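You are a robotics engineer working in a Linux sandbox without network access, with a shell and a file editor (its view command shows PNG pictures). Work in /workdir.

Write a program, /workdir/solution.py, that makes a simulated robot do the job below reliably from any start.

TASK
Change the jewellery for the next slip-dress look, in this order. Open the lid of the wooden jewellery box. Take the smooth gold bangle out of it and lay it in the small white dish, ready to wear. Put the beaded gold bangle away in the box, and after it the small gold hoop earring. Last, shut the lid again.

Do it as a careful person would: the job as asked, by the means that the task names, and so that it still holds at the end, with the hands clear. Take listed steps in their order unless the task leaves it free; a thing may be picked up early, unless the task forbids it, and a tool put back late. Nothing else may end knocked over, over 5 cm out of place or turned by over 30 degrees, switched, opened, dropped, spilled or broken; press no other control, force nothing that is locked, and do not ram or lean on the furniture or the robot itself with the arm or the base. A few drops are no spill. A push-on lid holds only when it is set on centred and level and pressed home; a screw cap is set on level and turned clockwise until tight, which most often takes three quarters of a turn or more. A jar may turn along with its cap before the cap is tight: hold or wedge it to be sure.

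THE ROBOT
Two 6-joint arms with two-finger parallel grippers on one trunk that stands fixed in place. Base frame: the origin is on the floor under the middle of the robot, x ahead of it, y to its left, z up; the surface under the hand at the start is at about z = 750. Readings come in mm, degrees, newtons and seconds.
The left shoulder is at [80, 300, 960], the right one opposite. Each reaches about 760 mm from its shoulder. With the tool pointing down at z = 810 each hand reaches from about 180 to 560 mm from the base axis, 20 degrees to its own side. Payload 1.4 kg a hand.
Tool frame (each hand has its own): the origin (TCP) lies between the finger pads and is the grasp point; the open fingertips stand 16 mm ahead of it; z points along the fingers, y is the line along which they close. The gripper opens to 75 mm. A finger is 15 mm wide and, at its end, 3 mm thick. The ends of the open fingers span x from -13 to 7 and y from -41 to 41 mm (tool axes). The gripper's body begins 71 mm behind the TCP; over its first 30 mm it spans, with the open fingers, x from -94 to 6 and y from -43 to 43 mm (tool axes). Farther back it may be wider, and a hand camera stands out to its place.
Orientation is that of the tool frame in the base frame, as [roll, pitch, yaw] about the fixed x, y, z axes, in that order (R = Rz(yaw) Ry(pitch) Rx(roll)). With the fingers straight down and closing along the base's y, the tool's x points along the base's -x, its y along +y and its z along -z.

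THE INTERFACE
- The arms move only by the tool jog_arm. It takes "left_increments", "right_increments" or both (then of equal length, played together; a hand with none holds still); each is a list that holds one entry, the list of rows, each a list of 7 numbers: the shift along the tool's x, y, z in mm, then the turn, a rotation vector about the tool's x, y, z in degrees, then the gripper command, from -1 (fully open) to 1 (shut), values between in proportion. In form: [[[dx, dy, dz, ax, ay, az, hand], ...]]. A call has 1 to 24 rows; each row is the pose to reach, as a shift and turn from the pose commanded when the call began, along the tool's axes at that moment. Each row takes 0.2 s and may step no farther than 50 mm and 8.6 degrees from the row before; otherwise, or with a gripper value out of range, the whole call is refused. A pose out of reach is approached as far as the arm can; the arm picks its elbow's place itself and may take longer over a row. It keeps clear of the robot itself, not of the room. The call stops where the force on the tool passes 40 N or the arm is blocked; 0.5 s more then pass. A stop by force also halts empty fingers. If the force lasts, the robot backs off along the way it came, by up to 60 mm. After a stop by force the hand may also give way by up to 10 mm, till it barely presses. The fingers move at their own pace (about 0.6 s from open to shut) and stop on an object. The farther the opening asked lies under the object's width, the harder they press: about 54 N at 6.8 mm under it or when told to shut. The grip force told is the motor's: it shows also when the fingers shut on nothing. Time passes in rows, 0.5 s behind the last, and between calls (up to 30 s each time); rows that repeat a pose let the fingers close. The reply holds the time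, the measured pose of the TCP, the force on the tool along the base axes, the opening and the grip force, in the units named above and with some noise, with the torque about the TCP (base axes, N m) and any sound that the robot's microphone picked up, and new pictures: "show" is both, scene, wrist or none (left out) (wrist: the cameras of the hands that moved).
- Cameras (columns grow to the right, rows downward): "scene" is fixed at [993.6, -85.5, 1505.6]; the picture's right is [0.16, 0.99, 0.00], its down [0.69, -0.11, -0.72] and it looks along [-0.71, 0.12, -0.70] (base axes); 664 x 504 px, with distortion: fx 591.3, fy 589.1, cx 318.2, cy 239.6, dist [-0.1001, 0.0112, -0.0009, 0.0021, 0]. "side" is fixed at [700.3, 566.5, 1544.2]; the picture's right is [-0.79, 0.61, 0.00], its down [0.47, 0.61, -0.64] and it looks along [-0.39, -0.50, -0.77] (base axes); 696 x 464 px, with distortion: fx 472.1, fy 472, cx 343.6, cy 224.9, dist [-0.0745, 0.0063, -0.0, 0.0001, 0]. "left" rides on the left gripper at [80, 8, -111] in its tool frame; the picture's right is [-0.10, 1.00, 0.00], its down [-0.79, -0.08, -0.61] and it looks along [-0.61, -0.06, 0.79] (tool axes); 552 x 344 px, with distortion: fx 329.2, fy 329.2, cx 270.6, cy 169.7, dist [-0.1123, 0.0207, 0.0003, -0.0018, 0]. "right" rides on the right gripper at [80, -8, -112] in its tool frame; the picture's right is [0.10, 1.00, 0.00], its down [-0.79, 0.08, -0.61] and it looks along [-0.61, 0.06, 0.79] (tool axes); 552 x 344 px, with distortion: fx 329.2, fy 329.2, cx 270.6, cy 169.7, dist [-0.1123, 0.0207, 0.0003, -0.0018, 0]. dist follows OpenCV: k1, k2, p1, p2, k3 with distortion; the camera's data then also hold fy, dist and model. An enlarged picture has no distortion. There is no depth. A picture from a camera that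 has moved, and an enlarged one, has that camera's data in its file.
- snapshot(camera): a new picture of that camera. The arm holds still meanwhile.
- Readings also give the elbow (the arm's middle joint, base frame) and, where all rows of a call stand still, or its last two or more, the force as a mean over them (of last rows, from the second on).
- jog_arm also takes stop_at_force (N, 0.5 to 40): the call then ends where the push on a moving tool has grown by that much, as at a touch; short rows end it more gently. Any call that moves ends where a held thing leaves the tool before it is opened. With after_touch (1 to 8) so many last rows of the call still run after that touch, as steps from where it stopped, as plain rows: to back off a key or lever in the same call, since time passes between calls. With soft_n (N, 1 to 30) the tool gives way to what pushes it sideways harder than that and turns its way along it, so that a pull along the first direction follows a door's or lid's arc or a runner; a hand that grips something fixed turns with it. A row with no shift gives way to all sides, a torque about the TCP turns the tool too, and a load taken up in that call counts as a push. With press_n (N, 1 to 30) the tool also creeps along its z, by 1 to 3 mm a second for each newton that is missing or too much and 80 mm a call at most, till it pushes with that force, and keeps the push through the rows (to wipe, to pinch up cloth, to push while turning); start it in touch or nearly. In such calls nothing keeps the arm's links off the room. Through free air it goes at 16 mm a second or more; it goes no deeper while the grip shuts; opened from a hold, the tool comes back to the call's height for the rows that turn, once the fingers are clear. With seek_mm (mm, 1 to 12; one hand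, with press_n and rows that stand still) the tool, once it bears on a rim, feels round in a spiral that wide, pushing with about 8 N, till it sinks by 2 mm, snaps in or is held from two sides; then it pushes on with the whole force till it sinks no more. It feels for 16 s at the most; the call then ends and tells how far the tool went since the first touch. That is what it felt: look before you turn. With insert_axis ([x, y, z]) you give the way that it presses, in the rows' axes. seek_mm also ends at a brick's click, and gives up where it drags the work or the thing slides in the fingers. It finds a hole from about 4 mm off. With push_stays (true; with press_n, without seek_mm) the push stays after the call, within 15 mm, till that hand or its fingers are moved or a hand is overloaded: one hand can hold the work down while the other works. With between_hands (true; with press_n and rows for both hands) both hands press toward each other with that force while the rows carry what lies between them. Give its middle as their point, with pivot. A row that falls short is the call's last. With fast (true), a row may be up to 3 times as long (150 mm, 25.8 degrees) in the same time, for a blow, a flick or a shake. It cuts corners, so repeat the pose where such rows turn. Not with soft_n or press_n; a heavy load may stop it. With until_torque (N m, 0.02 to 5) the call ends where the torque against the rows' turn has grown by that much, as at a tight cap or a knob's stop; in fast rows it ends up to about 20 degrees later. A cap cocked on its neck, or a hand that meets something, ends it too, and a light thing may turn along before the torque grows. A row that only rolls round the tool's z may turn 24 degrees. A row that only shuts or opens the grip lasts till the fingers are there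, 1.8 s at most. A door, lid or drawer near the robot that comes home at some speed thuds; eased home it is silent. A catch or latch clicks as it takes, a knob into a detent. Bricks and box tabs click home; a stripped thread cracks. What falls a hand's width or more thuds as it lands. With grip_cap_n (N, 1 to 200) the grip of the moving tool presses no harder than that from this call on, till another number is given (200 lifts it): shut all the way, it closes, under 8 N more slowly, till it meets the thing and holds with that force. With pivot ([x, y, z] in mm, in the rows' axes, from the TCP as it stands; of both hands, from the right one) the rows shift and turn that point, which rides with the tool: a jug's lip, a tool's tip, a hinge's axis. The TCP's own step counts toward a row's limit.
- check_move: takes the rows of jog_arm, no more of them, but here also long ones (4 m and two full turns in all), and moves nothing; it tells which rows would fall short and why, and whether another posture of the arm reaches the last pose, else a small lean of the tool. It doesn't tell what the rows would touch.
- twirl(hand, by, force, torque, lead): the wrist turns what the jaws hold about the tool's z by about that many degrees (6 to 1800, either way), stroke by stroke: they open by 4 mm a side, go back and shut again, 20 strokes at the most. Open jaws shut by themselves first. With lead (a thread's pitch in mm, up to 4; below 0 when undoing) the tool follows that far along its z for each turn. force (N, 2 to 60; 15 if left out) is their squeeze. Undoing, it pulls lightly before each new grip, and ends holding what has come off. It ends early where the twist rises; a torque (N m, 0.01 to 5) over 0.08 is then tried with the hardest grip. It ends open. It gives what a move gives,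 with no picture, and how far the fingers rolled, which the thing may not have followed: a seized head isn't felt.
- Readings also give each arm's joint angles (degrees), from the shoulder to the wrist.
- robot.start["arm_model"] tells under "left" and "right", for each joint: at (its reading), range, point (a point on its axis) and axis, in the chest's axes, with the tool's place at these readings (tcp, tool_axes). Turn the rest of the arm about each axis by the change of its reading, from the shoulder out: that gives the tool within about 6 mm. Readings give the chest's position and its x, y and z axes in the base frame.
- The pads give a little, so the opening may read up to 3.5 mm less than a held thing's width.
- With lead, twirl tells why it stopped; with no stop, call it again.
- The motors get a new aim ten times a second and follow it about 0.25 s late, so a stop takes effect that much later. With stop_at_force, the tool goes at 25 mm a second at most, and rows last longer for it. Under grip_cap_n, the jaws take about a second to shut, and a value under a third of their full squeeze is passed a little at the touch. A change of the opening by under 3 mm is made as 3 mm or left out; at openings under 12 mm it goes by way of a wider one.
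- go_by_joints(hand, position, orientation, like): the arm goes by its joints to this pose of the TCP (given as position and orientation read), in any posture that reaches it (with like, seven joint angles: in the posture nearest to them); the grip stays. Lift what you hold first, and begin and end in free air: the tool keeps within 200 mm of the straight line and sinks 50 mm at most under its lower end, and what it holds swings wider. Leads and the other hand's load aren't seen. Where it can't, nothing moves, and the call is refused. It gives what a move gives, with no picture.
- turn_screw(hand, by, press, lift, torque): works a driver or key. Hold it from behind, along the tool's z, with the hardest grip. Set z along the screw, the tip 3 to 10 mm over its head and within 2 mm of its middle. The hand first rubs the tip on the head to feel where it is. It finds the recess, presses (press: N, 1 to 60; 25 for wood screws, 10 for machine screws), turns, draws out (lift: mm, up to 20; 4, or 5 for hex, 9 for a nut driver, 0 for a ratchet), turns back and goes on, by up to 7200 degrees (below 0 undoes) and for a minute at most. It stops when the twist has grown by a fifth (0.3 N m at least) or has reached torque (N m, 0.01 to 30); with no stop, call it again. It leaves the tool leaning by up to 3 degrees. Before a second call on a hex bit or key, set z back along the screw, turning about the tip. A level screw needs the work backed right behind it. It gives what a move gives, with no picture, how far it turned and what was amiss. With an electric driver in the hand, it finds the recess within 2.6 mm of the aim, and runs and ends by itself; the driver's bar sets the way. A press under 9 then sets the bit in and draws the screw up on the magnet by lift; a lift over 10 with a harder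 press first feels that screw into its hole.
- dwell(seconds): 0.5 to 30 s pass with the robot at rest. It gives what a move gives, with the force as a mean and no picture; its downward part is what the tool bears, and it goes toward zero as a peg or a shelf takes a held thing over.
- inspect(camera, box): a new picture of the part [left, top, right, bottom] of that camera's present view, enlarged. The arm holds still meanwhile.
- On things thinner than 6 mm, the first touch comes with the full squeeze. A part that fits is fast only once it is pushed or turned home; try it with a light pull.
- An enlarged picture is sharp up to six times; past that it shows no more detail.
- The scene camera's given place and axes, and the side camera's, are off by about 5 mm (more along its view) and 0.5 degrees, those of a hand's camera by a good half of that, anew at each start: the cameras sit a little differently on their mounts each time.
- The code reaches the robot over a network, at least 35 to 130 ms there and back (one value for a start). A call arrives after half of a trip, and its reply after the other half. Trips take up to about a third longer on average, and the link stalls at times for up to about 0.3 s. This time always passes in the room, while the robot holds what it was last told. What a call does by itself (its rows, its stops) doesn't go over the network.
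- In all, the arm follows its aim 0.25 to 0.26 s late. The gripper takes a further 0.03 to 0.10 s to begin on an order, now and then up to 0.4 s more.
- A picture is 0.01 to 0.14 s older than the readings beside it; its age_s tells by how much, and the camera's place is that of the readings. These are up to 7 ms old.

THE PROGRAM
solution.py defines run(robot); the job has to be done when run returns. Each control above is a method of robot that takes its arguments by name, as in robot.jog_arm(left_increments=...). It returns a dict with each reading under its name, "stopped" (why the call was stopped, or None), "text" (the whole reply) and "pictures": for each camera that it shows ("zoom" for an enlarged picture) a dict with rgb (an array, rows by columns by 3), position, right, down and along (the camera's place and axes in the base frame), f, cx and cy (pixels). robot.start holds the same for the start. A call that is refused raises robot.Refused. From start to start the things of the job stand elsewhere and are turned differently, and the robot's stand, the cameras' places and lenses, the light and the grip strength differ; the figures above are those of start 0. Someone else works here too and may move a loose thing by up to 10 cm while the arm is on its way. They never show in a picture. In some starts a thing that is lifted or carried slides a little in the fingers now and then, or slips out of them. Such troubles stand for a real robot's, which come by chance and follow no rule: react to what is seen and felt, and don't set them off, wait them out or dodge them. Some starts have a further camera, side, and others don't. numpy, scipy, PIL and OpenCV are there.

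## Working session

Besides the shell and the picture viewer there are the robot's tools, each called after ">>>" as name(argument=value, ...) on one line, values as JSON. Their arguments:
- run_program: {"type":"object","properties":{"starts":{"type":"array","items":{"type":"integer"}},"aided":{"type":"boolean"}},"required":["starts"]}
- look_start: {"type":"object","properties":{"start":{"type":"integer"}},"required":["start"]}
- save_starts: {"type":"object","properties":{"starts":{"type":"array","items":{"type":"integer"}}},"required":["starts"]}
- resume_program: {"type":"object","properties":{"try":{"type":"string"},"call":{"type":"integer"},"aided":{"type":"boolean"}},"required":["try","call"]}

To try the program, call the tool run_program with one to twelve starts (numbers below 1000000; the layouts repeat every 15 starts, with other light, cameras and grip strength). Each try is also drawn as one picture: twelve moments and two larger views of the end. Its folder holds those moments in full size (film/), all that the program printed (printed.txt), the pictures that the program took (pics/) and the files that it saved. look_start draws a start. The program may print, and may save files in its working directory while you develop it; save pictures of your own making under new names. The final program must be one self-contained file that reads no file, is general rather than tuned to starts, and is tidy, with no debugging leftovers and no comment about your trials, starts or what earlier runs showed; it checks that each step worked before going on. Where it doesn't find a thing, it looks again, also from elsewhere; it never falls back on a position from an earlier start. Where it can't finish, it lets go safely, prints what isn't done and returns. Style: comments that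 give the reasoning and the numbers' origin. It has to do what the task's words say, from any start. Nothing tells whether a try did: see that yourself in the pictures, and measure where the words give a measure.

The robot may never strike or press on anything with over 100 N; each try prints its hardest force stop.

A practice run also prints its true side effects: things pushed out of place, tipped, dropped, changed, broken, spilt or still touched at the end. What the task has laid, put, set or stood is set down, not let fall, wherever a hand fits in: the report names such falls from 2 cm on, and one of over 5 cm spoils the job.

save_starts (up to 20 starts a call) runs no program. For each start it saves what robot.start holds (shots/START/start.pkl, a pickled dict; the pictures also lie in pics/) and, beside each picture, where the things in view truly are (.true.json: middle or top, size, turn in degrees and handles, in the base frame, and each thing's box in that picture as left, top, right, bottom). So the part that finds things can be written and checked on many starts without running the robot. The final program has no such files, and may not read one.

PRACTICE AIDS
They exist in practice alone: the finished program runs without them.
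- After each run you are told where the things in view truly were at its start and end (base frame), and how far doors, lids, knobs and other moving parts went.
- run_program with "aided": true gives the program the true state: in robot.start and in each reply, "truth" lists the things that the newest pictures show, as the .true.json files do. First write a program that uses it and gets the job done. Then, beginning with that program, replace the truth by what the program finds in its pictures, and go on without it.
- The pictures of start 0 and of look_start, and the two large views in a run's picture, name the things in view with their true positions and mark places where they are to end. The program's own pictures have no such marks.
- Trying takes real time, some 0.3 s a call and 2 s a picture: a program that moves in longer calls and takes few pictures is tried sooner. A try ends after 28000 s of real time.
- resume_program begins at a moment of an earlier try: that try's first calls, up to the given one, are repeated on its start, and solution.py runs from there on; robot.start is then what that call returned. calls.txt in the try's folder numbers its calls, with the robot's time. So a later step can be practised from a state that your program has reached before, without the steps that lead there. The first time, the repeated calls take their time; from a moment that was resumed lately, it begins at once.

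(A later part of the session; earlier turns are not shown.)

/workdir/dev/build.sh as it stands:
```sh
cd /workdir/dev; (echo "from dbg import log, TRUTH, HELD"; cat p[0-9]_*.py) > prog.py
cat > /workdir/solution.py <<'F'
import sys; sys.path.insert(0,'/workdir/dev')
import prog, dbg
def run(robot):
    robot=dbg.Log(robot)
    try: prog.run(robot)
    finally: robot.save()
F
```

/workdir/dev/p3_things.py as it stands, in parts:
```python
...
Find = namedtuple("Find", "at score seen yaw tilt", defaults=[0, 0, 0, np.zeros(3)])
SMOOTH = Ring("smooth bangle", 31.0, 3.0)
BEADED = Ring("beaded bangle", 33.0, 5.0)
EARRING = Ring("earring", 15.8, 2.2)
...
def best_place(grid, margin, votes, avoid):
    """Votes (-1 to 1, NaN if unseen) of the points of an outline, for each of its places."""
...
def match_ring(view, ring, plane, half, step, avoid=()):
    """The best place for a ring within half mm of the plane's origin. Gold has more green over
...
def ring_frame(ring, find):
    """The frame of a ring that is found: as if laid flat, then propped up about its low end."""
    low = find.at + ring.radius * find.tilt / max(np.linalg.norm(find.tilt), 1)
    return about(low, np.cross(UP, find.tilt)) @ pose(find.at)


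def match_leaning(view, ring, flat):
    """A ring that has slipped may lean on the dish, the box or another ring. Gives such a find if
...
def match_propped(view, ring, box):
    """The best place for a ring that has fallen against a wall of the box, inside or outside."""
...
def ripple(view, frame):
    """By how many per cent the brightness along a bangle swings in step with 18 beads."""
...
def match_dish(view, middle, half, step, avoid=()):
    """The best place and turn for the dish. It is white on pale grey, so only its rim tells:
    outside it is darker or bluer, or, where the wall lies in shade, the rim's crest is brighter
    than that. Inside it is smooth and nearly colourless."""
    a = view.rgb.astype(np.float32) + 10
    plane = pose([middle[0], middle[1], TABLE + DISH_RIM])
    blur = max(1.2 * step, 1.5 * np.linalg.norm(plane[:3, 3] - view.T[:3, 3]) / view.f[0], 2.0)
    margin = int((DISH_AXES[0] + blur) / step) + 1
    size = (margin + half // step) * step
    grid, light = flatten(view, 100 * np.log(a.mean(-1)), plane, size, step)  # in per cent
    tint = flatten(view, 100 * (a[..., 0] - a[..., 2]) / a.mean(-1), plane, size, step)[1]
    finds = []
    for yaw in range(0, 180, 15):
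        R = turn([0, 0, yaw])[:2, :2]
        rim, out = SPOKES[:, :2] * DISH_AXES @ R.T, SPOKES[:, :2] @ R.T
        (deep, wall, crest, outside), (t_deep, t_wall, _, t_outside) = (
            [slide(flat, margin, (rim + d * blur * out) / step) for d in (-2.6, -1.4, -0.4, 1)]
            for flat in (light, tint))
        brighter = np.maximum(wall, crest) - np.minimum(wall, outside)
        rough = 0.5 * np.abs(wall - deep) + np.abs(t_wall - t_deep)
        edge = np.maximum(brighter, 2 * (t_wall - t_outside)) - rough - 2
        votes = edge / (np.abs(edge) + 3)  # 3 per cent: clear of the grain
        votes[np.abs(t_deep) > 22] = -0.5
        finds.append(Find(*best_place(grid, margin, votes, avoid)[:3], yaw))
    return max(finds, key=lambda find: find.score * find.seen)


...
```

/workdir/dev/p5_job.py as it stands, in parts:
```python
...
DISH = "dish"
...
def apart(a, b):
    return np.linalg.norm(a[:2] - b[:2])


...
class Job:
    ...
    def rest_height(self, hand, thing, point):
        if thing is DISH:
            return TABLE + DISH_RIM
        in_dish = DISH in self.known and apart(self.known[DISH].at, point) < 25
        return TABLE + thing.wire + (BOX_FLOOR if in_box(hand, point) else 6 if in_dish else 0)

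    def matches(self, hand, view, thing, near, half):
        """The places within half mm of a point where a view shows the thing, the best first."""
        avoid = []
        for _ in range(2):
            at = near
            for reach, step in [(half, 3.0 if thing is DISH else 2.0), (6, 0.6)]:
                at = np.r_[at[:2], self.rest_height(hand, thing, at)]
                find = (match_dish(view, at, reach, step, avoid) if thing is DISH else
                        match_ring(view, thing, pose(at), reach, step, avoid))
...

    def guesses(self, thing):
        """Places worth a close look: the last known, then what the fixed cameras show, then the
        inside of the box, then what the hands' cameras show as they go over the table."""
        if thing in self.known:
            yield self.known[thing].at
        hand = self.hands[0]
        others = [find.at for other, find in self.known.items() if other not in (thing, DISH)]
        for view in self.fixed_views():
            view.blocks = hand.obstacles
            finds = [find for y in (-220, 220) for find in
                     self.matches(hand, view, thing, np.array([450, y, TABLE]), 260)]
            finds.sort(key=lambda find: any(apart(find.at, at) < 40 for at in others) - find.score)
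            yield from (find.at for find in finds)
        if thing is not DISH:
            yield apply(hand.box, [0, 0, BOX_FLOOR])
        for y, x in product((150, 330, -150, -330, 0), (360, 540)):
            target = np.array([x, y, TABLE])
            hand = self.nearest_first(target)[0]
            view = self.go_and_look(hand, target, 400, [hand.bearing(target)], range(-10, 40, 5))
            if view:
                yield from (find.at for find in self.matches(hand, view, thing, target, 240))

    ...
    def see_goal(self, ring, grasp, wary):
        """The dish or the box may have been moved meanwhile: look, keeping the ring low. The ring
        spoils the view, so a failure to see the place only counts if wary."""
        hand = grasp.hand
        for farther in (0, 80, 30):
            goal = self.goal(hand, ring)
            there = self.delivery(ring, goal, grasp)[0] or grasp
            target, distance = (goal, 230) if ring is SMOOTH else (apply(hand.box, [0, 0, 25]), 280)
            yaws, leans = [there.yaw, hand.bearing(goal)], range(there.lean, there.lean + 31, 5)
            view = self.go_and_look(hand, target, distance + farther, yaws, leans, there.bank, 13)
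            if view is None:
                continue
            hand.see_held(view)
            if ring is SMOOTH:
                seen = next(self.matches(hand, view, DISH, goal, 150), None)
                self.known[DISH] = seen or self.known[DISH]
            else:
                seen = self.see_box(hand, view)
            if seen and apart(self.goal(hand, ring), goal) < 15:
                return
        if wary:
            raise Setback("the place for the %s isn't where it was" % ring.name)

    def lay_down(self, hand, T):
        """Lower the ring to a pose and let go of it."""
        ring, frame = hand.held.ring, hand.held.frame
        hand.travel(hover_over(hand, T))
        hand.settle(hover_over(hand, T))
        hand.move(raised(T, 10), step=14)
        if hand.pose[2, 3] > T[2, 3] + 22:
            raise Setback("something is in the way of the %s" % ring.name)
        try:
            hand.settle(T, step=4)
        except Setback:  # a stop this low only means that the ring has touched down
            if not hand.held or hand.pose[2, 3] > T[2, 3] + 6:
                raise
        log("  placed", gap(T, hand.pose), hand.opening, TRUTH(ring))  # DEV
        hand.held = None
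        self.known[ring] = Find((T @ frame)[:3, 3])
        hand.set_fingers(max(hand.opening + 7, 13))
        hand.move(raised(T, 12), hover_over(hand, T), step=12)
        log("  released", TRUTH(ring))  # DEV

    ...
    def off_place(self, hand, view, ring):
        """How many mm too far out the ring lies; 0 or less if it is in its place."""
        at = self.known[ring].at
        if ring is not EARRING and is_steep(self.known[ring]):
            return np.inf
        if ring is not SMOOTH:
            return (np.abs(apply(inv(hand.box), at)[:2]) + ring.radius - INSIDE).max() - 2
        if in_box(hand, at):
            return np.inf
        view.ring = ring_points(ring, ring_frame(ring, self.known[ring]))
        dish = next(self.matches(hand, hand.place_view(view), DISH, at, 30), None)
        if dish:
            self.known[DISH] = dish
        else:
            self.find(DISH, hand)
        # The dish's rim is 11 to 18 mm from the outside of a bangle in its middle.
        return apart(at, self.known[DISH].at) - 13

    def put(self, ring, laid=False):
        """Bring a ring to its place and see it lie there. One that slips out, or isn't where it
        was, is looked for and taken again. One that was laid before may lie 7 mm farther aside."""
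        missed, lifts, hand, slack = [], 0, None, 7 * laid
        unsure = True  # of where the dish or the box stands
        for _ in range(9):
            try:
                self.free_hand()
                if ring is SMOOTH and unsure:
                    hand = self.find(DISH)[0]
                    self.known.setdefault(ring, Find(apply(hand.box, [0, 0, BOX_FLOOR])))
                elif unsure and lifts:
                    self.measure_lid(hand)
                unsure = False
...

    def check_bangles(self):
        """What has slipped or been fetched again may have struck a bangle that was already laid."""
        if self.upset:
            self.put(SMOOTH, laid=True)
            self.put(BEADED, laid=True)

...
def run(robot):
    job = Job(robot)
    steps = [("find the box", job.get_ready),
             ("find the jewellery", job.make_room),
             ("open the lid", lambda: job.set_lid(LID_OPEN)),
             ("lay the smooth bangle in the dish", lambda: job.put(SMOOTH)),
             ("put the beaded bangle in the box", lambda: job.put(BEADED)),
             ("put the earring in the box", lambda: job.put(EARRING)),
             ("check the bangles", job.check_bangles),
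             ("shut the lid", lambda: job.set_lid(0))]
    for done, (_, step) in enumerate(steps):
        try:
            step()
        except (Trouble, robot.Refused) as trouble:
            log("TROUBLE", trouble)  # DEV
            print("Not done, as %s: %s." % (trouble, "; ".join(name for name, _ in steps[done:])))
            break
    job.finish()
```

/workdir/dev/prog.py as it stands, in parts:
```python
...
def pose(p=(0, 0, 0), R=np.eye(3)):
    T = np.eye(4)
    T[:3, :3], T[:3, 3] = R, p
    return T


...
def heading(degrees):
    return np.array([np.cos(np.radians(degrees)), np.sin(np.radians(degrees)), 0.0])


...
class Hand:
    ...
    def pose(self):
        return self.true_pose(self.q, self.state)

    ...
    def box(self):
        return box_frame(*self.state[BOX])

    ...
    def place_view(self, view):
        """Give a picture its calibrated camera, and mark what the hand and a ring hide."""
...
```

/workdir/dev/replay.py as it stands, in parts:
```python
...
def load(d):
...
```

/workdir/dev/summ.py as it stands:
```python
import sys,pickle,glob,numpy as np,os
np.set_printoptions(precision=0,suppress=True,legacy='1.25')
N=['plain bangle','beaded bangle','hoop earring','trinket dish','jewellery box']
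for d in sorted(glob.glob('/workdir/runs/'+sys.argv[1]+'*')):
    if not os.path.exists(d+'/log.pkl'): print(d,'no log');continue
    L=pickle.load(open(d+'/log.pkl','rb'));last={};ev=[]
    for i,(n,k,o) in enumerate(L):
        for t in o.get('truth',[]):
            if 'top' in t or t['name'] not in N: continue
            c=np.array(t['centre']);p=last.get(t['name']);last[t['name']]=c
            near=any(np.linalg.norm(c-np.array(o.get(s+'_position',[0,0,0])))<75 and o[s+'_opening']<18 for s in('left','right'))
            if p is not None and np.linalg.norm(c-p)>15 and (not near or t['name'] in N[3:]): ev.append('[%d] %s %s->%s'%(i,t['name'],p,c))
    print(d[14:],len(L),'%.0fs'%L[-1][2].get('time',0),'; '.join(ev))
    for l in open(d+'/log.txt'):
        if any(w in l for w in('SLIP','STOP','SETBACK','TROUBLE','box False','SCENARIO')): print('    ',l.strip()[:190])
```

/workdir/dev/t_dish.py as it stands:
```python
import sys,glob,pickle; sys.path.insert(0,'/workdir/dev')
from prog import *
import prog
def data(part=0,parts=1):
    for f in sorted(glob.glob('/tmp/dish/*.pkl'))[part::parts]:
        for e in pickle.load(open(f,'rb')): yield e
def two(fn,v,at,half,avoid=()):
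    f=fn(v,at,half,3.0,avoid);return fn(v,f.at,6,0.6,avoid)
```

```bash
cd /workdir && python - <<'E'
p='dev/p3_things.py';s=open(p).read()
old="        finds.append(Find(*best_place(grid, margin, votes, avoid)[:3], yaw))\n    return max(finds, key=lambda find: find.score * find.seen)\n"
new='''        votes[np.minimum(deep, outside) > 100 * np.log(252 + 10)] = np.nan  # burnt out: no telling
        finds.append(Find(*best_place(grid, margin, votes, avoid)[:3], yaw))
    return max(finds, key=lambda find: find.score * find.seen)


def dish_places(view, near, half):
    """The places within half mm of a point where a view shows the dish. A score is about the share
    of the rim that is there, and any pale edge may supply a third. An overexposed picture shows
    little more, just the arc along the dish's shadow: that counts only where it is expected."""
    avoid = []
    for reach, of_seen, of_all in [(30, 0.7, 0.3), (half, 0.52, 0.42), (half, 0.52, 0.42)]:
        find = match_dish(view, match_dish(view, near, reach, 3.0, avoid).at, 6, 0.6, avoid)
        log("   match d", find.at, "%.2f %.2f" % (find.score, find.seen), find.yaw, reach)  # DEV
        if find.score > of_seen and find.score * find.seen > of_all:
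            avoid.append(find.at)
            yield find
'''
assert old in s;open(p,'w').write(s.replace(old,new))
p='dev/p5_job.py';s=open(p).read()
old=s[s.index("    def matches(self"):s.index("    def guesses(self")]
new='''    def ring_places(self, hand, view, ring, near, half):
        """The places within half mm of a point where a view shows a ring, the best first."""
        avoid = []
        for _ in range(2):
            at = near
            for reach, step in [(half, 2.0), (6, 0.6)]:
                plane = pose(np.r_[at[:2], self.rest_height(hand, ring, at)])
                flat = match_ring(view, ring, plane, reach, step, avoid)
                at = flat.at
            close = np.linalg.norm(at - view.T[:3, 3]) < 500
            find = match_leaning(view, ring, flat) if close else flat
            log("   match", ring[0], find.at, "%.2f %.2f" % (find.score, find.seen), find.yaw, find.tilt[:2], ring in (SMOOTH, BEADED) and "%.1f" % ripple(view, ring_frame(ring, find)))  # DEV
            # A score is about the share of the outline that is there; stray gold is rare.
            if find.score < 0.3 or find.score * find.seen < 0.22:
                break
            avoid.append(at)
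            # The bangles are nearly of a size. From close by, the dark gaps between beads make a
            # ripple of 10 per cent or more; grain and glints on a smooth wire make half of that.
            if not close or ring is EARRING or (ring is BEADED) == any(
                    ripple(view, ring_frame(ring, each)) > 7 for each in (flat, find)):
                yield find
        if np.linalg.norm(hand.box[:3, 3] - view.T[:3, 3]) < 500:
            find = match_propped(view, ring, hand.box)
            log("   propped", find.at, "%.2f" % find.score, find.tilt[:2])  # DEV
            # An edge of the box may pass for a third of a steep ring, and a row of beads for
            # nearly half of an earring.
            if find.score > (0.5 if ring is EARRING else 0.36):
                yield find

    def matches(self, hand, view, thing, near, half):
        return (dish_places(view, near, half) if thing is DISH else
                self.ring_places(hand, view, thing, near, half))

'''
s=s.replace(old,new)
s=s.replace("seen = next(self.matches(hand, view, DISH, goal, 150), None)","seen = next(dish_places(view, goal, 150), None)")
s=s.replace("dish = next(self.matches(hand, hand.place_view(view), DISH, at, 30), None)","dish = next(dish_places(hand.place_view(view), at, 30), None)")
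open(p,'w').write(s)
E
sh dev/build.sh; sed -n '/^def match_dish/,/^def dish_places/p' dev/p3_things.py
cat > /tmp/moved.py <<'E'
# a dish that isn't where it is expected must be found where it is, or not at all
import sys; sys.path.insert(0,'/workdir/dev')
from t_dish import *
prog.log=lambda *a:None
import copy,collections
P=pickle.load(open('/tmp/dish_pos.pkl','rb'));rng=np.random.default_rng(1);C=collections.Counter();bad=[]
def burnt(v,level):
    v=copy.copy(v);a=v.rgb.astype(float);ref=np.percentile(a.mean(-1)[:200],70)
    if ref<253: v.rgb=np.clip(a*level/ref,0,255).astype(np.uint8)
    return v
for e in P:
    if e['seen']<.58: continue
    for off in (8,rng.uniform(35,100)):
        v=e['view'] if sys.argv[1]=='0' else burnt(e['view'],285)
        f=next(dish_places(v,e['c']+off*heading(rng.uniform(0,360)),150),None)
        r='none' if f is None else 'ok' if apart(f.at,e['c'])<12 else 'off' if apart(f.at,e['c'])<25 else 'WRONG'
        C[(e['kind'],'near' if off==8 else 'moved',r)]+=1
        if r=='WRONG': bad.append((e['run'][9:],e['kind'],round(off),round(apart(f.at,e['c'])),round(f.score,2),round(f.seen,2)))
print(sys.argv[1],sorted(C.items()),bad)
E
export OMP_NUM_THREADS=1 OPENBLAS_NUM_THREADS=1;(python /tmp/moved.py 0 > /tmp/a.txt 2>&1 & python /tmp/moved.py 1 > /tmp/b.txt 2>&1; wait); cat /tmp/a.txt /tmp/b.txt | tr -d "'"
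```

```text
def match_dish(view, middle, half, step, avoid=()):
    """The best place and turn for the dish. It is white on pale grey, so only its rim tells:
    outside it is darker or bluer, or, where the wall lies in shade, the rim's crest is brighter
    than that. Inside it is smooth and nearly colourless."""
    a = view.rgb.astype(np.float32) + 10
    plane = pose([middle[0], middle[1], TABLE + DISH_RIM])
    blur = max(1.2 * step, 1.5 * np.linalg.norm(plane[:3, 3] - view.T[:3, 3]) / view.f[0], 2.0)
    margin = int((DISH_AXES[0] + blur) / step) + 1
    size = (margin + half // step) * step
    grid, light = flatten(view, 100 * np.log(a.mean(-1)), plane, size, step)  # in per cent
    tint = flatten(view, 100 * (a[..., 0] - a[..., 2]) / a.mean(-1), plane, size, step)[1]
    finds = []
    for yaw in range(0, 180, 15):
        R = turn([0, 0, yaw])[:2, :2]
        rim, out = SPOKES[:, :2] * DISH_AXES @ R.T, SPOKES[:, :2] @ R.T
        (deep, wall, crest, outside), (t_deep, t_wall, _, t_outside) = (
            [slide(flat, margin, (rim + d * blur * out) / step) for d in (-2.6, -1.4, -0.4, 1)]
            for flat in (light, tint))
        brighter = np.maximum(wall, crest) - np.minimum(wall, outside)
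        rough = 0.5 * np.abs(wall - deep) + np.abs(t_wall - t_deep)
        edge = np.maximum(brighter, 2 * (t_wall - t_outside)) - rough - 2
        votes = edge / (np.abs(edge) + 3)  # 3 per cent: clear of the grain
        votes[np.abs(t_deep) > 22] = -0.5
        votes[np.minimum(deep, outside) > 100 * np.log(252 + 10)] = np.nan  # burnt out: no telling
        finds.append(Find(*best_place(grid, margin, votes, avoid)[:3], yaw))
    return max(finds, key=lambda find: find.score * find.seen)


def dish_places(view, near, half):
0 [((empty, moved, none), 2), ((empty, moved, ok), 67), ((empty, near, none), 2), ((empty, near, ok), 67), ((held, moved, ok), 29), ((held, near, ok), 29), ((laid, moved, none), 4), ((laid, moved, ok), 70), ((laid, near, none), 3), ((laid, near, ok), 71)] []
1 [((empty, moved, WRONG), 3), ((empty, moved, none), 4), ((empty, moved, ok), 62), ((empty, near, none), 3), ((empty, near, ok), 66), ((held, moved, none), 9), ((held, moved, off), 2), ((held, moved, ok), 18), ((held, near, none), 2), ((held, near, off), 3), ((held, near, ok), 24), ((laid, moved, WRONG), 1), ((laid, moved, none), 17), ((laid, moved, ok), 56), ((laid, near, WRONG), 2), ((laid, near, none), 12), ((laid, near, ok), 60)] [(79, empty, 91, 96, 0.7, 0.44), (30, empty, 97, 101, 0.74, 0.61), (33, empty, 49, 109, 0.65, 0.67), (25502, laid, 8, 107, 0.75, 0.58), (25502, laid, 59, 98, 0.86, 0.36), (25502, laid, 8, 41, 0.74, 0.44)]
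```

```bash
cd /workdir && sed -i 's/(half, 0.52, 0.42), (half, 0.52, 0.42)/(half, 0.52, 0.47), (half, 0.52, 0.47)/' dev/p3_things.py && sh dev/build.sh && grep -n "0.47" dev/p3_things.py
```

```text
176:    for reach, of_seen, of_all in [(30, 0.7, 0.3), (half, 0.52, 0.47), (half, 0.52, 0.47)]:
```

>>> run_program(starts=[700224,700384,700624,700592], aided=true)

```text
start 700224: the program ran to its end; ended at 392 s after 237 calls; force stops 0; side effects: none; picture: runs/041_start700224/film.png
truly, at the start (base frame, mm): jewellery box lid middle [479.0, -60.0, 804.0], turned to -0.0 degrees (shut 0.0, open 105.0); trinket dish top [396.0, 135.0, 754.0], turned -134.0 degrees; beaded bangle middle [446.0, 346.0, 755.0], turned 146.0 degrees; hoop earring middle [499.0, -218.0, 752.0], turned 155.0 degrees; notebook cover middle [440.0, -423.0, 757.0], turned to 0.0 degrees (shut 178.0, open 0.0); trinket dish middle [396.0, 135.0, 759.0], turned -134.0 degrees; green pen middle [463.0, -514.0, 763.0], turned -1.0 degrees; ribbon marker middle [305.0, -496.0, 733.0]; jewellery box middle [480.0, -60.0, 775.0], turned 0.0 degrees; open notebook middle [440.0, -575.0, 755.0], turned 0.0 degrees; scented candle middle [718.0, 297.0, 806.0], turned -40.0 degrees; soft leather tie belt middle [757.0, -362.0, 768.0], its own corners [[744.0, -378.0, 779.0], [769.0, -347.0, 776.0], [762.0, -343.0, 754.0], [737.0, -373.0, 754.0]], 8% lying open; scented candle middle [762.0, 392.0, 806.0], turned 0.0 degrees; round tray middle [775.0, 338.0, 757.0], turned 0.0 degrees; spiral notepad middle [713.0, 84.0, 754.0], turned -55.0 degrees; scented candle middle [815.0, 318.0, 800.0], turned -75.0 degrees
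truly, at the end (base frame, mm): jewellery box lid middle [574.0, -54.0, 858.0], turned to 105.0 degrees (shut 0.0, open 105.0); plain bangle middle [399.0, 136.0, 759.0], turned -44.0 degrees; trinket dish top [396.0, 136.0, 754.0], turned -134.0 degrees; beaded bangle middle [493.0, -32.0, 761.0], turned 130.0 degrees; jewellery box top [495.0, -54.0, 756.0], turned 0.0 degrees; hoop earring middle [486.0, -99.0, 758.0], turned -113.0 degrees; notebook cover middle [440.0, -423.0, 757.0], turned to 0.0 degrees (shut 178.0, open 0.0); trinket dish middle [396.0, 136.0, 759.0], turned -134.0 degrees; ribbon marker middle [305.0, -496.0, 733.0]; green pen middle [463.0, -514.0, 763.0], turned -1.0 degrees; open notebook middle [440.0, -575.0, 755.0], turned 0.0 degrees; jewellery box middle [495.0, -54.0, 775.0], turned 0.0 degrees; scented candle middle [718.0, 297.0, 806.0], turned -40.0 degrees
truly, parts that move: jewellery box lid turns from 0 (shut) to 105 (open) degrees: -0 at the start, -0 to 105 on the way, 105 at the end; notebook cover turns from 178 (shut) to 0 (open) degrees: 0 at the start, 0 to 0 on the way, 0 at the end
Trying again: the box isn't seen where it was
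Not done, as the dish is nowhere to be seen: check the bangles; shut the lid.

start 700384: the program ran to its end; ended at 276 s after 176 calls; force stops 0; side effects: none; picture: runs/041_start700384/film.png
truly, at the start (base frame, mm): jewellery box lid middle [479.0, -60.0, 804.0], turned to -0.0 degrees (shut 0.0, open 105.0); trinket dish top [484.0, 102.0, 754.0], turned 93.0 degrees; beaded bangle middle [451.0, 235.0, 755.0], turned -16.0 degrees; hoop earring middle [375.0, -238.0, 752.0], turned -23.0 degrees; notebook cover middle [440.0, -423.0, 757.0], turned to 0.0 degrees (shut 178.0, open 0.0); green pen middle [463.0, -514.0, 763.0], turned -1.0 degrees; trinket dish middle [484.0, 102.0, 759.0], turned 93.0 degrees; ribbon marker middle [305.0, -496.0, 733.0]; jewellery box middle [480.0, -60.0, 775.0], turned 0.0 degrees; open notebook middle [440.0, -575.0, 755.0], turned 0.0 degrees; scented candle middle [718.0, 297.0, 806.0], turned -40.0 degrees; soft leather tie belt middle [757.0, -362.0, 768.0], its own corners [[744.0, -378.0, 779.0], [769.0, -347.0, 776.0], [762.0, -343.0, 754.0], [737.0, -373.0, 754.0]], 8% lying open; scented candle middle [762.0, 392.0, 806.0], turned 0.0 degrees; round tray middle [775.0, 338.0, 757.0], turned 0.0 degrees; spiral notepad middle [713.0, 84.0, 754.0], turned -55.0 degrees; scented candle middle [815.0, 318.0, 800.0], turned -75.0 degrees
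truly, at the end (base frame, mm): jewellery box lid middle [482.0, -57.0, 804.0], turned to -0.0 degrees (shut 0.0, open 105.0); plain bangle middle [482.0, 106.0, 759.0], turned -53.0 degrees; trinket dish top [483.0, 104.0, 754.0], turned 86.0 degrees; beaded bangle middle [476.0, -35.0, 761.0], turned -17.0 degrees; jewellery box top [483.0, -57.0, 756.0], turned 0.0 degrees; hoop earring middle [478.0, -98.0, 758.0], turned -9.0 degrees; notebook cover middle [440.0, -423.0, 757.0], turned to 0.0 degrees (shut 178.0, open 0.0); ribbon marker middle [305.0, -496.0, 733.0]; green pen middle [463.0, -514.0, 763.0], turned -1.0 degrees; trinket dish middle [483.0, 104.0, 759.0], turned 86.0 degrees; jewellery box middle [483.0, -57.0, 775.0], turned 0.0 degrees; open notebook middle [440.0, -575.0, 755.0], turned 0.0 degrees; scented candle middle [718.0, 297.0, 806.0], turned -40.0 degrees; scented candle middle [762.0, 392.0, 806.0], turned 0.0 degrees; soft leather tie belt middle [757.0, -362.0, 768.0], its own corners [[744.0, -378.0, 779.0], [769.0, -347.0, 776.0], [762.0, -343.0, 754.0], [737.0, -373.0, 754.0]], 8% lying open
truly, parts that move: jewellery box lid turns from 0 (shut) to 105 (open) degrees: -0 at the start, -0 to 104.8 on the way, -0 at the end; notebook cover turns from 178 (shut) to 0 (open) degrees: 0 at the start, 0 to 0 on the way, 0 at the end

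start 700624: the program ran to its end; ended at 273 s after 165 calls; force stops 0; side effects: none; picture: runs/041_start700624/film.png
truly, at the start (base frame, mm): jewellery box lid middle [479.0, -60.0, 804.0], turned to -0.0 degrees (shut 0.0, open 105.0); trinket dish top [484.0, 102.0, 754.0], turned 93.0 degrees; beaded bangle middle [451.0, 235.0, 755.0], turned -16.0 degrees; hoop earring middle [375.0, -238.0, 752.0], turned -23.0 degrees; notebook cover middle [440.0, -423.0, 757.0], turned to 0.0 degrees (shut 178.0, open 0.0); green pen middle [463.0, -514.0, 763.0], turned -1.0 degrees; trinket dish middle [484.0, 102.0, 759.0], turned 93.0 degrees; ribbon marker middle [305.0, -496.0, 733.0]; jewellery box middle [480.0, -60.0, 775.0], turned 0.0 degrees; open notebook middle [440.0, -575.0, 755.0], turned 0.0 degrees; scented candle middle [718.0, 297.0, 806.0], turned -40.0 degrees; soft leather tie belt middle [757.0, -362.0, 768.0], its own corners [[744.0, -378.0, 779.0], [769.0, -347.0, 776.0], [762.0, -343.0, 754.0], [737.0, -373.0, 754.0]], 8% lying open; round tray middle [775.0, 338.0, 757.0], turned 0.0 degrees; spiral notepad middle [713.0, 84.0, 754.0], turned -55.0 degrees; scented candle middle [815.0, 318.0, 800.0], turned -75.0 degrees
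truly, at the end (base frame, mm): jewellery box lid middle [484.0, -57.0, 804.0], turned to -0.0 degrees (shut 0.0, open 105.0); plain bangle middle [482.0, 103.0, 759.0], turned -47.0 degrees; trinket dish top [484.0, 102.0, 754.0], turned 93.0 degrees; beaded bangle middle [478.0, -35.0, 761.0], turned -22.0 degrees; jewellery box top [485.0, -57.0, 756.0], turned 1.0 degrees; hoop earring middle [473.0, -99.0, 758.0], turned -19.0 degrees; notebook cover middle [440.0, -423.0, 757.0], turned to 0.0 degrees (shut 178.0, open 0.0); ribbon marker middle [305.0, -496.0, 733.0]; green pen middle [463.0, -514.0, 763.0], turned -1.0 degrees; trinket dish middle [484.0, 102.0, 759.0], turned 93.0 degrees; jewellery box middle [485.0, -57.0, 775.0], turned 1.0 degrees; open notebook middle [440.0, -575.0, 755.0], turned 0.0 degrees; scented candle middle [718.0, 297.0, 806.0], turned -40.0 degrees; soft leather tie belt middle [757.0, -362.0, 768.0], its own corners [[744.0, -378.0, 779.0], [769.0, -347.0, 776.0], [762.0, -343.0, 754.0], [737.0, -373.0, 754.0]], 8% lying open
truly, parts that move: jewellery box lid turns from 0 (shut) to 105 (open) degrees: -0 at the start, -0 to 105 on the way, -0 at the end; notebook cover turns from 178 (shut) to 0 (open) degrees: 0 at the start, 0 to 0 on the way, 0 at the end

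start 700592: the program ran to its end; ended at 336 s after 211 calls; force stops 0; side effects: none; picture: runs/041_start700592/film.png
truly, at the start (base frame, mm): jewellery box lid middle [429.0, -110.0, 804.0], turned to -0.0 degrees (shut 0.0, open 105.0); trinket dish top [329.0, 82.0, 754.0], turned -177.0 degrees; beaded bangle middle [343.0, 245.0, 755.0], turned 122.0 degrees; hoop earring middle [282.0, -322.0, 752.0], turned 89.0 degrees; notebook cover middle [390.0, -473.0, 757.0], turned to 0.0 degrees (shut 178.0, open 0.0); jewellery box middle [430.0, -110.0, 775.0], turned 0.0 degrees; trinket dish middle [329.0, 82.0, 759.0], turned -177.0 degrees; green pen middle [413.0, -564.0, 763.0], turned -1.0 degrees; scented candle middle [668.0, 247.0, 806.0], turned -40.0 degrees; ribbon marker middle [255.0, -546.0, 733.0]; scented candle middle [712.0, 342.0, 806.0], turned 0.0 degrees; open notebook middle [390.0, -625.0, 755.0], turned 0.0 degrees; soft leather tie belt middle [707.0, -412.0, 768.0], its own corners [[694.0, -428.0, 779.0], [719.0, -397.0, 776.0], [712.0, -393.0, 754.0], [687.0, -423.0, 754.0]], 8% lying open; round tray middle [725.0, 288.0, 757.0], turned 0.0 degrees; scented candle middle [765.0, 268.0, 800.0], turned -75.0 degrees; spiral notepad middle [663.0, 34.0, 754.0], turned -55.0 degrees
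truly, at the end (base frame, mm): jewellery box lid middle [428.0, -110.0, 804.0], turned to -0.0 degrees (shut 0.0, open 105.0); plain bangle middle [329.0, 84.0, 759.0], turned -34.0 degrees; trinket dish top [332.0, 83.0, 754.0], turned -173.0 degrees; beaded bangle middle [423.0, -88.0, 761.0], turned 131.0 degrees; jewellery box top [429.0, -110.0, 756.0], turned 2.0 degrees; hoop earring middle [422.0, -158.0, 758.0], turned -160.0 degrees; notebook cover middle [390.0, -473.0, 757.0], turned to 0.0 degrees (shut 178.0, open 0.0); jewellery box middle [429.0, -110.0, 775.0], turned 2.0 degrees; trinket dish middle [332.0, 83.0, 759.0], turned -173.0 degrees; green pen middle [413.0, -564.0, 763.0], turned -1.0 degrees; ribbon marker middle [255.0, -546.0, 733.0]; open notebook middle [390.0, -625.0, 755.0], turned 0.0 degrees; scented candle middle [668.0, 247.0, 806.0], turned -40.0 degrees; scented candle middle [712.0, 342.0, 806.0], turned 0.0 degrees; soft leather tie belt middle [707.0, -412.0, 768.0], its own corners [[694.0, -428.0, 779.0], [719.0, -397.0, 776.0], [712.0, -393.0, 754.0], [687.0, -423.0, 754.0]], 8% lying open; round tray middle [725.0, 288.0, 757.0], turned 0.0 degrees
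truly, parts that move: jewellery box lid turns from 0 (shut) to 105 (open) degrees: -0 at the start, -0 to 105 on the way, -0 at the end; notebook cover turns from 178 (shut) to 0 (open) degrees: 0 at the start, 0 to 0 on the way, 0 at the end
Trying again: the left arm was stopped: the ring has slipped out
```

```bash
cd /workdir && cp dev/old/solution_v3.py solution.py; python dev/summ.py 041; grep "match d\|box \|off\|placed\|swung\|in hand" runs/041_start700224/log.txt | sed 's/  */ /g; s/\[0. 0.\] False//' | cut -c1-100 | sed -n '4,52p'; echo;  grep "down\|width\|lifted\|in hand\|SLIP\|placed\|plan\|off" runs/041_start700592/log.txt | sed 's/  */ /g' | cut -c1-170 | head -24
```

```text
041_start700224 238 392s [86] jewellery box [479. -59. 775.]->[495. -54. 775.]
     [73]    box False [481.9 -55.3   0.5   0. ] [0. 0. 0. 0.] (0.5037593984962406, 133, 70) -0.0
     [73] SETBACK the box isn't seen where it was
     [81]    box False [482.9 -55.4   0.5  -0. ] [0. 0. 0. 0.] (0.5307692307692308, 130, 67) -0.0
     [236] TROUBLE the dish is nowhere to be seen
041_start700384 177 276s 
041_start700592 212 336s 
     [89] SLIP stopped in row 5 (left hand): the held thing left the tool; the commanded pose is now the measured one 0.0 [359.8 100.8 778.2] ([329.0, 83.0, 764.0], -43.0, 15)
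     [89] STOP the ring has slipped out 0.0 [359.8 100.8 778.2]
     [89] SETBACK the left arm was stopped: the ring has slipped out
041_start700624 166 272s 
[81] box False [482.9 -55.4 0.5 -0. ] [0. 0. 0. 0.] (0.5307692307692308, 130, 67) -0.0
[86] swung 30.0 [105.4]
[92] box True [496.3 -49.8 0.9 101.6] [13.4 5.6 0.5 -3.8] (0.9897959183673469, 112, 14) 101.1
[95] box True [497. -48. 1.1 100.6] [ 0.6 1.8 0.2 -1. ] (0.9302325581395349, 157, 43) 101.1
[97] match d [ 457.8 -185.2 767. ] 0.06 0.67 150 30
[97] match d [ 217.8 -461.8 767. ] 0.36 1.00 165 260
[97] match d [ 217.8 -461.8 767. ] 0.36 1.00 165 260
[97] match d [459. 225.4 767. ] -0.09 1.00 75 30
[97] match d [389.4 134.8 767. ] 0.86 1.00 45 260
[97] match d [259.2 223.6 767. ] 0.54 1.00 75 260
[100] match d [390.6 136. 767. ] 0.83 0.44 45 30
[103] box True [491.9 -56.8 0.1 103.3] [-0.1 -2.5 -0.2 2.7] (0.8833333333333333, 120, 17) 101.1
[103] off inf
[117] in hand 0.70 [ 7.1 -9.4 -17.8]
[117] match d [396. 139. 767.] 0.96 0.33 15 30
[121] placed [-0.2 0.2 1.4 -0.1 -0.1 0.2] 4.9 ([400.0, 136.0, 764.0], -46.0, 12)
[127] match d [391.6 137.6 767. ] 0.72 0.53 45 30
[127] off -11.10263340389908
[130] off 361.5165707673688
[143] in hand 0.52 [-0.2 4.1 -3.3]
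[143] box True [492.6 -55.6 0.5 102.1] [ 0.7 1.2 0.4 -1.3] (0.978494623655914, 93, 18) 101.3
[149] placed [ 1.3 -1. 3.2 -0.3 -0.2 -0.1] 13.2 ([493.0, -34.0, 762.0], 131.0, 1)
[157] box True [494.1 -56.4 0.2 102.3] [ 1.5 -0.8 -0.4 0.2] (0.8686868686868687, 99, 3) 101.4
[157] off -22.30010177848203
[161] off 97.8878174904547
[173] in hand 0.48 [ 3.6 1. -0.4]
[173] box True [495.5 -49. 1.4 102.4] [-3.7 1.1 0.5 0.1] (0.9702970297029703, 101, 28) 101.4
[180] placed [-1.2 -1. 0.6 -0.1 0.3 0. ] 5.4 ([486.0, -99.0, 759.0], -113.0, 3)
[186] box True [495.9 -49.7 1.1 103.7] [ 0.4 -0.7 -0.3 1.3] (0.9320388349514563, 103, 5) 105.0
[186] off -19.267438704724114
[190] match d [388.6 128.6 767. ] 0.59 0.53 105 30
[190] match d [388.6 128.6 767. ] 0.59 0.53 105 150
[190] match d [388.6 128.6 767. ] 0.59 0.53 105 150
[192] match d [ 468. -185.8 767. ] -0.12 0.67 120 30
[192] match d [ 235.2 -458.8 767. ] 0.43 1.00 120 260
[192] match d [ 235.2 -458.8 767. ] 0.43 1.00 120 260
[192] match d [458.4 206.8 767. ] -0.05 1.00 75 30
[192] match d [244.8 205.6 767. ] 0.60 1.00 15 260
[192] match d [198. 213.4 767. ] 0.50 1.00 90 260
[195] match d [278.4 209.2 767. ] 0.45 0.58 90 30
[195] match d [286.8 189.4 767. ] 0.47 0.67 150 150
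[195] match d [286.8 189.4 767. ] 0.47 0.67 150 150
[196] match d [ 480.6 -197.2 767. ] -0.05 1.00 105 30
[196] match d [ 234. -335.8 767. ] 0.70 1.00 45 260
[196] match d [ 234.6 -307. 767. ] 0.33 1.00 45 260
[196] match d [455.4 211. 767. ] -0.05 1.00 15 30
[196] match d [396. 138.4 767. ] 0.67 1.00 60 260
[196] match d [258. 430.6 767. ] 0.44 1.00 0 260
[200] match d [ 270. -370. 767.] -0.16 1.00 0 30

[43] plan right earring [('13.7', -81, 0, 0, -1), ('8.6', -6, 0, 0, 1), ('13.4', -81, 5, 0, -1), ('9.3', -6, 5, 0, 1), ('16.2', -81, 20, 0, -1), ('19.5', 54, 20, 0, 1)]
[48] plan left beaded bangle [('13.3', -11, 15, 0, 1), ('11.9', -11, 20, 0, 1), ('11.5', -11, 25, 0, 1), ('11.9', 4, 30, 0, 1), ('14.6', 19, 35, 0, 1), ('18.0', 19, 40, 0
[72] off inf
[72] plan left smooth bangle [('11.1', -2, 20, 0, -1), ('10.8', -2, 25, 0, -1), ('11.6', -2, 30, 0, -1), ('16.0', -17, 30, 0, 1), ('12.7', -2, 35, 0, -1), ('13.0', -2, 35
[80] down [-0.9 1.9 1. ] [ 0.1 1.1 -1.1 0.1 0. 0.2] ([433.0, -109.0, 759.0], 1.0, 0)
[81] width 6.6 [ 1.5 0.6 -0.9 -0.2 -0.4 0.3] ([435.0, -109.0, 759.0], 5.0, 1)
[82] lifted 5.4 ([426.0, -104.0, 794.0], -1.0, 30)
[85] in hand 0.33 [-12.5 -1.2 -13.4]
[89] SLIP stopped in row 5 (left hand): the held thing left the tool; the commanded pose is now the measured one 0.0 [359.8 100.8 778.2] ([329.0, 83.0, 764.0], -43.0, 15)
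[100] off -11.658359213500361
[100] plan left smooth bangle [('10.0', -39, 0, 0, -1), ('10.0', -39, 0, 0, 1), ('10.6', -39, 5, 0, -1), ('10.6', -39, 5, 0, 1), ('11.2', -39, 10, 0, -1), ('11.2', -39, 1
[108] down [ 1.8 0.5 -0.9] [ 0.5 1.3 4. 0.4 -0.3 -0. ] ([331.0, 87.0, 767.0], -38.0, 21)
[109] width 7.5 [ 0.4 0.5 -0.2 -0.1 -0.5 0.1] ([332.0, 85.0, 765.0], -35.0, 17)
[110] lifted 7.5 ([331.0, 83.0, 792.0], -35.0, 18)
[113] in hand 0.77 [12. 6.8 5.3]
[118] placed [-0.7 0.4 -1.8 -0.1 0.3 0. ] 7.5 ([329.0, 83.0, 769.0], -35.0, 18)
[124] off -9.99999999999983
[127] off 310.66056476620616
[127] plan left beaded bangle [('13.9', -11, 15, 0, 1), ('12.1', -11, 20, 0, 1), ('11.7', -11, 25, 0, 1), ('11.4', -11, 30, 0, 1), ('15.0', 19, 35, 0, 1), ('18.1', 19, 40
[136] down [ 0. -0.4 0.8] [-0.7 0.4 0.3 0.1 0.2 0. ] ([343.0, 245.0, 755.0], 122.0, 0)
[137] width 13.2 [ 1.2 1.2 0. 0.2 -0.4 0.4] ([345.0, 244.0, 756.0], 121.0, 0)
[138] lifted 13.2 ([346.0, 241.0, 788.0], 121.0, 1)
[141] in hand 0.58 [-0.1 2.5 -6.2]
[147] placed [-0.5 0.7 1.3 0.3 0.2 0. ] 13.2 ([426.0, -87.0, 763.0], 131.0, 1)
```

```bash
cd /workdir && python - <<'E'
p='dev/p3_things.py';s=open(p).read()
s=s.replace("votes[np.minimum(deep, outside) >","votes[np.minimum(wall, outside) >");open(p,'w').write(s)
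p='dev/p5_job.py';s=open(p).read()
def rep(a,b):
    global s
    assert s.count(a)==1,a
    s=s.replace(a,b)
rep('''        except Setback:  # a stop this low only means that the ring has touched down
            if not hand.held or hand.pose[2, 3] > T[2, 3] + 6:
                raise
''','''        except Setback:
            # A stop this low only means that the ring has touched down, and so does its leaving
            # the fingers in these last 10 mm: a tipped ring meets the surface early.
            if hand.held and hand.pose[2, 3] > T[2, 3] + 6:
                raise
''')
rep("        unsure = True  # of where the dish or the box stands\n","        unsure = not laid  # of where the dish or the box stands\n")
rep('''    def check_bangles(self):
''','''    def lay_out(self):
        self.put(SMOOTH)
        self.upset = False  # only later setbacks can disturb it

    def check_bangles(self):
''')
rep('''lambda: job.put(SMOOTH)),''','''job.lay_out),''')
open(p,'w').write(s)
E
sh dev/build.sh; grep -h "tab " runs/04[01]_start700224/log.txt; export OMP_NUM_THREADS=1 OPENBLAS_NUM_THREADS=1;(python /tmp/moved.py 0 > /tmp/a.txt 2>&1 & python /tmp/moved.py 1 > /tmp/b.txt 2>&1; wait); cat /tmp/a.txt /tmp/b.txt | tr -d "'"
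```

```text
[84] tab 29.7 [ 1.7  0.3  0.7 -0.1  0.1  0.2]
[84] tab 30.0 [ 0.  -0.5 -1.5  0.2  0.2  0.1]
0 [((empty, moved, none), 2), ((empty, moved, ok), 67), ((empty, near, none), 2), ((empty, near, ok), 67), ((held, moved, ok), 29), ((held, near, ok), 29), ((laid, moved, none), 5), ((laid, moved, ok), 69), ((laid, near, none), 4), ((laid, near, ok), 70)] []
1 [((empty, moved, WRONG), 2), ((empty, moved, none), 9), ((empty, moved, ok), 58), ((empty, near, none), 5), ((empty, near, ok), 64), ((held, moved, none), 13), ((held, moved, off), 1), ((held, moved, ok), 15), ((held, near, none), 2), ((held, near, off), 3), ((held, near, ok), 24), ((laid, moved, WRONG), 1), ((laid, moved, none), 18), ((laid, moved, ok), 55), ((laid, near, WRONG), 1), ((laid, near, none), 8), ((laid, near, ok), 65)] [(79, empty, 91, 96, 0.7, 0.44), (30, empty, 97, 101, 0.74, 0.61), (41, laid, 8, 31, 0.73, 0.53), (25502, laid, 56, 38, 0.7, 0.47)]
```

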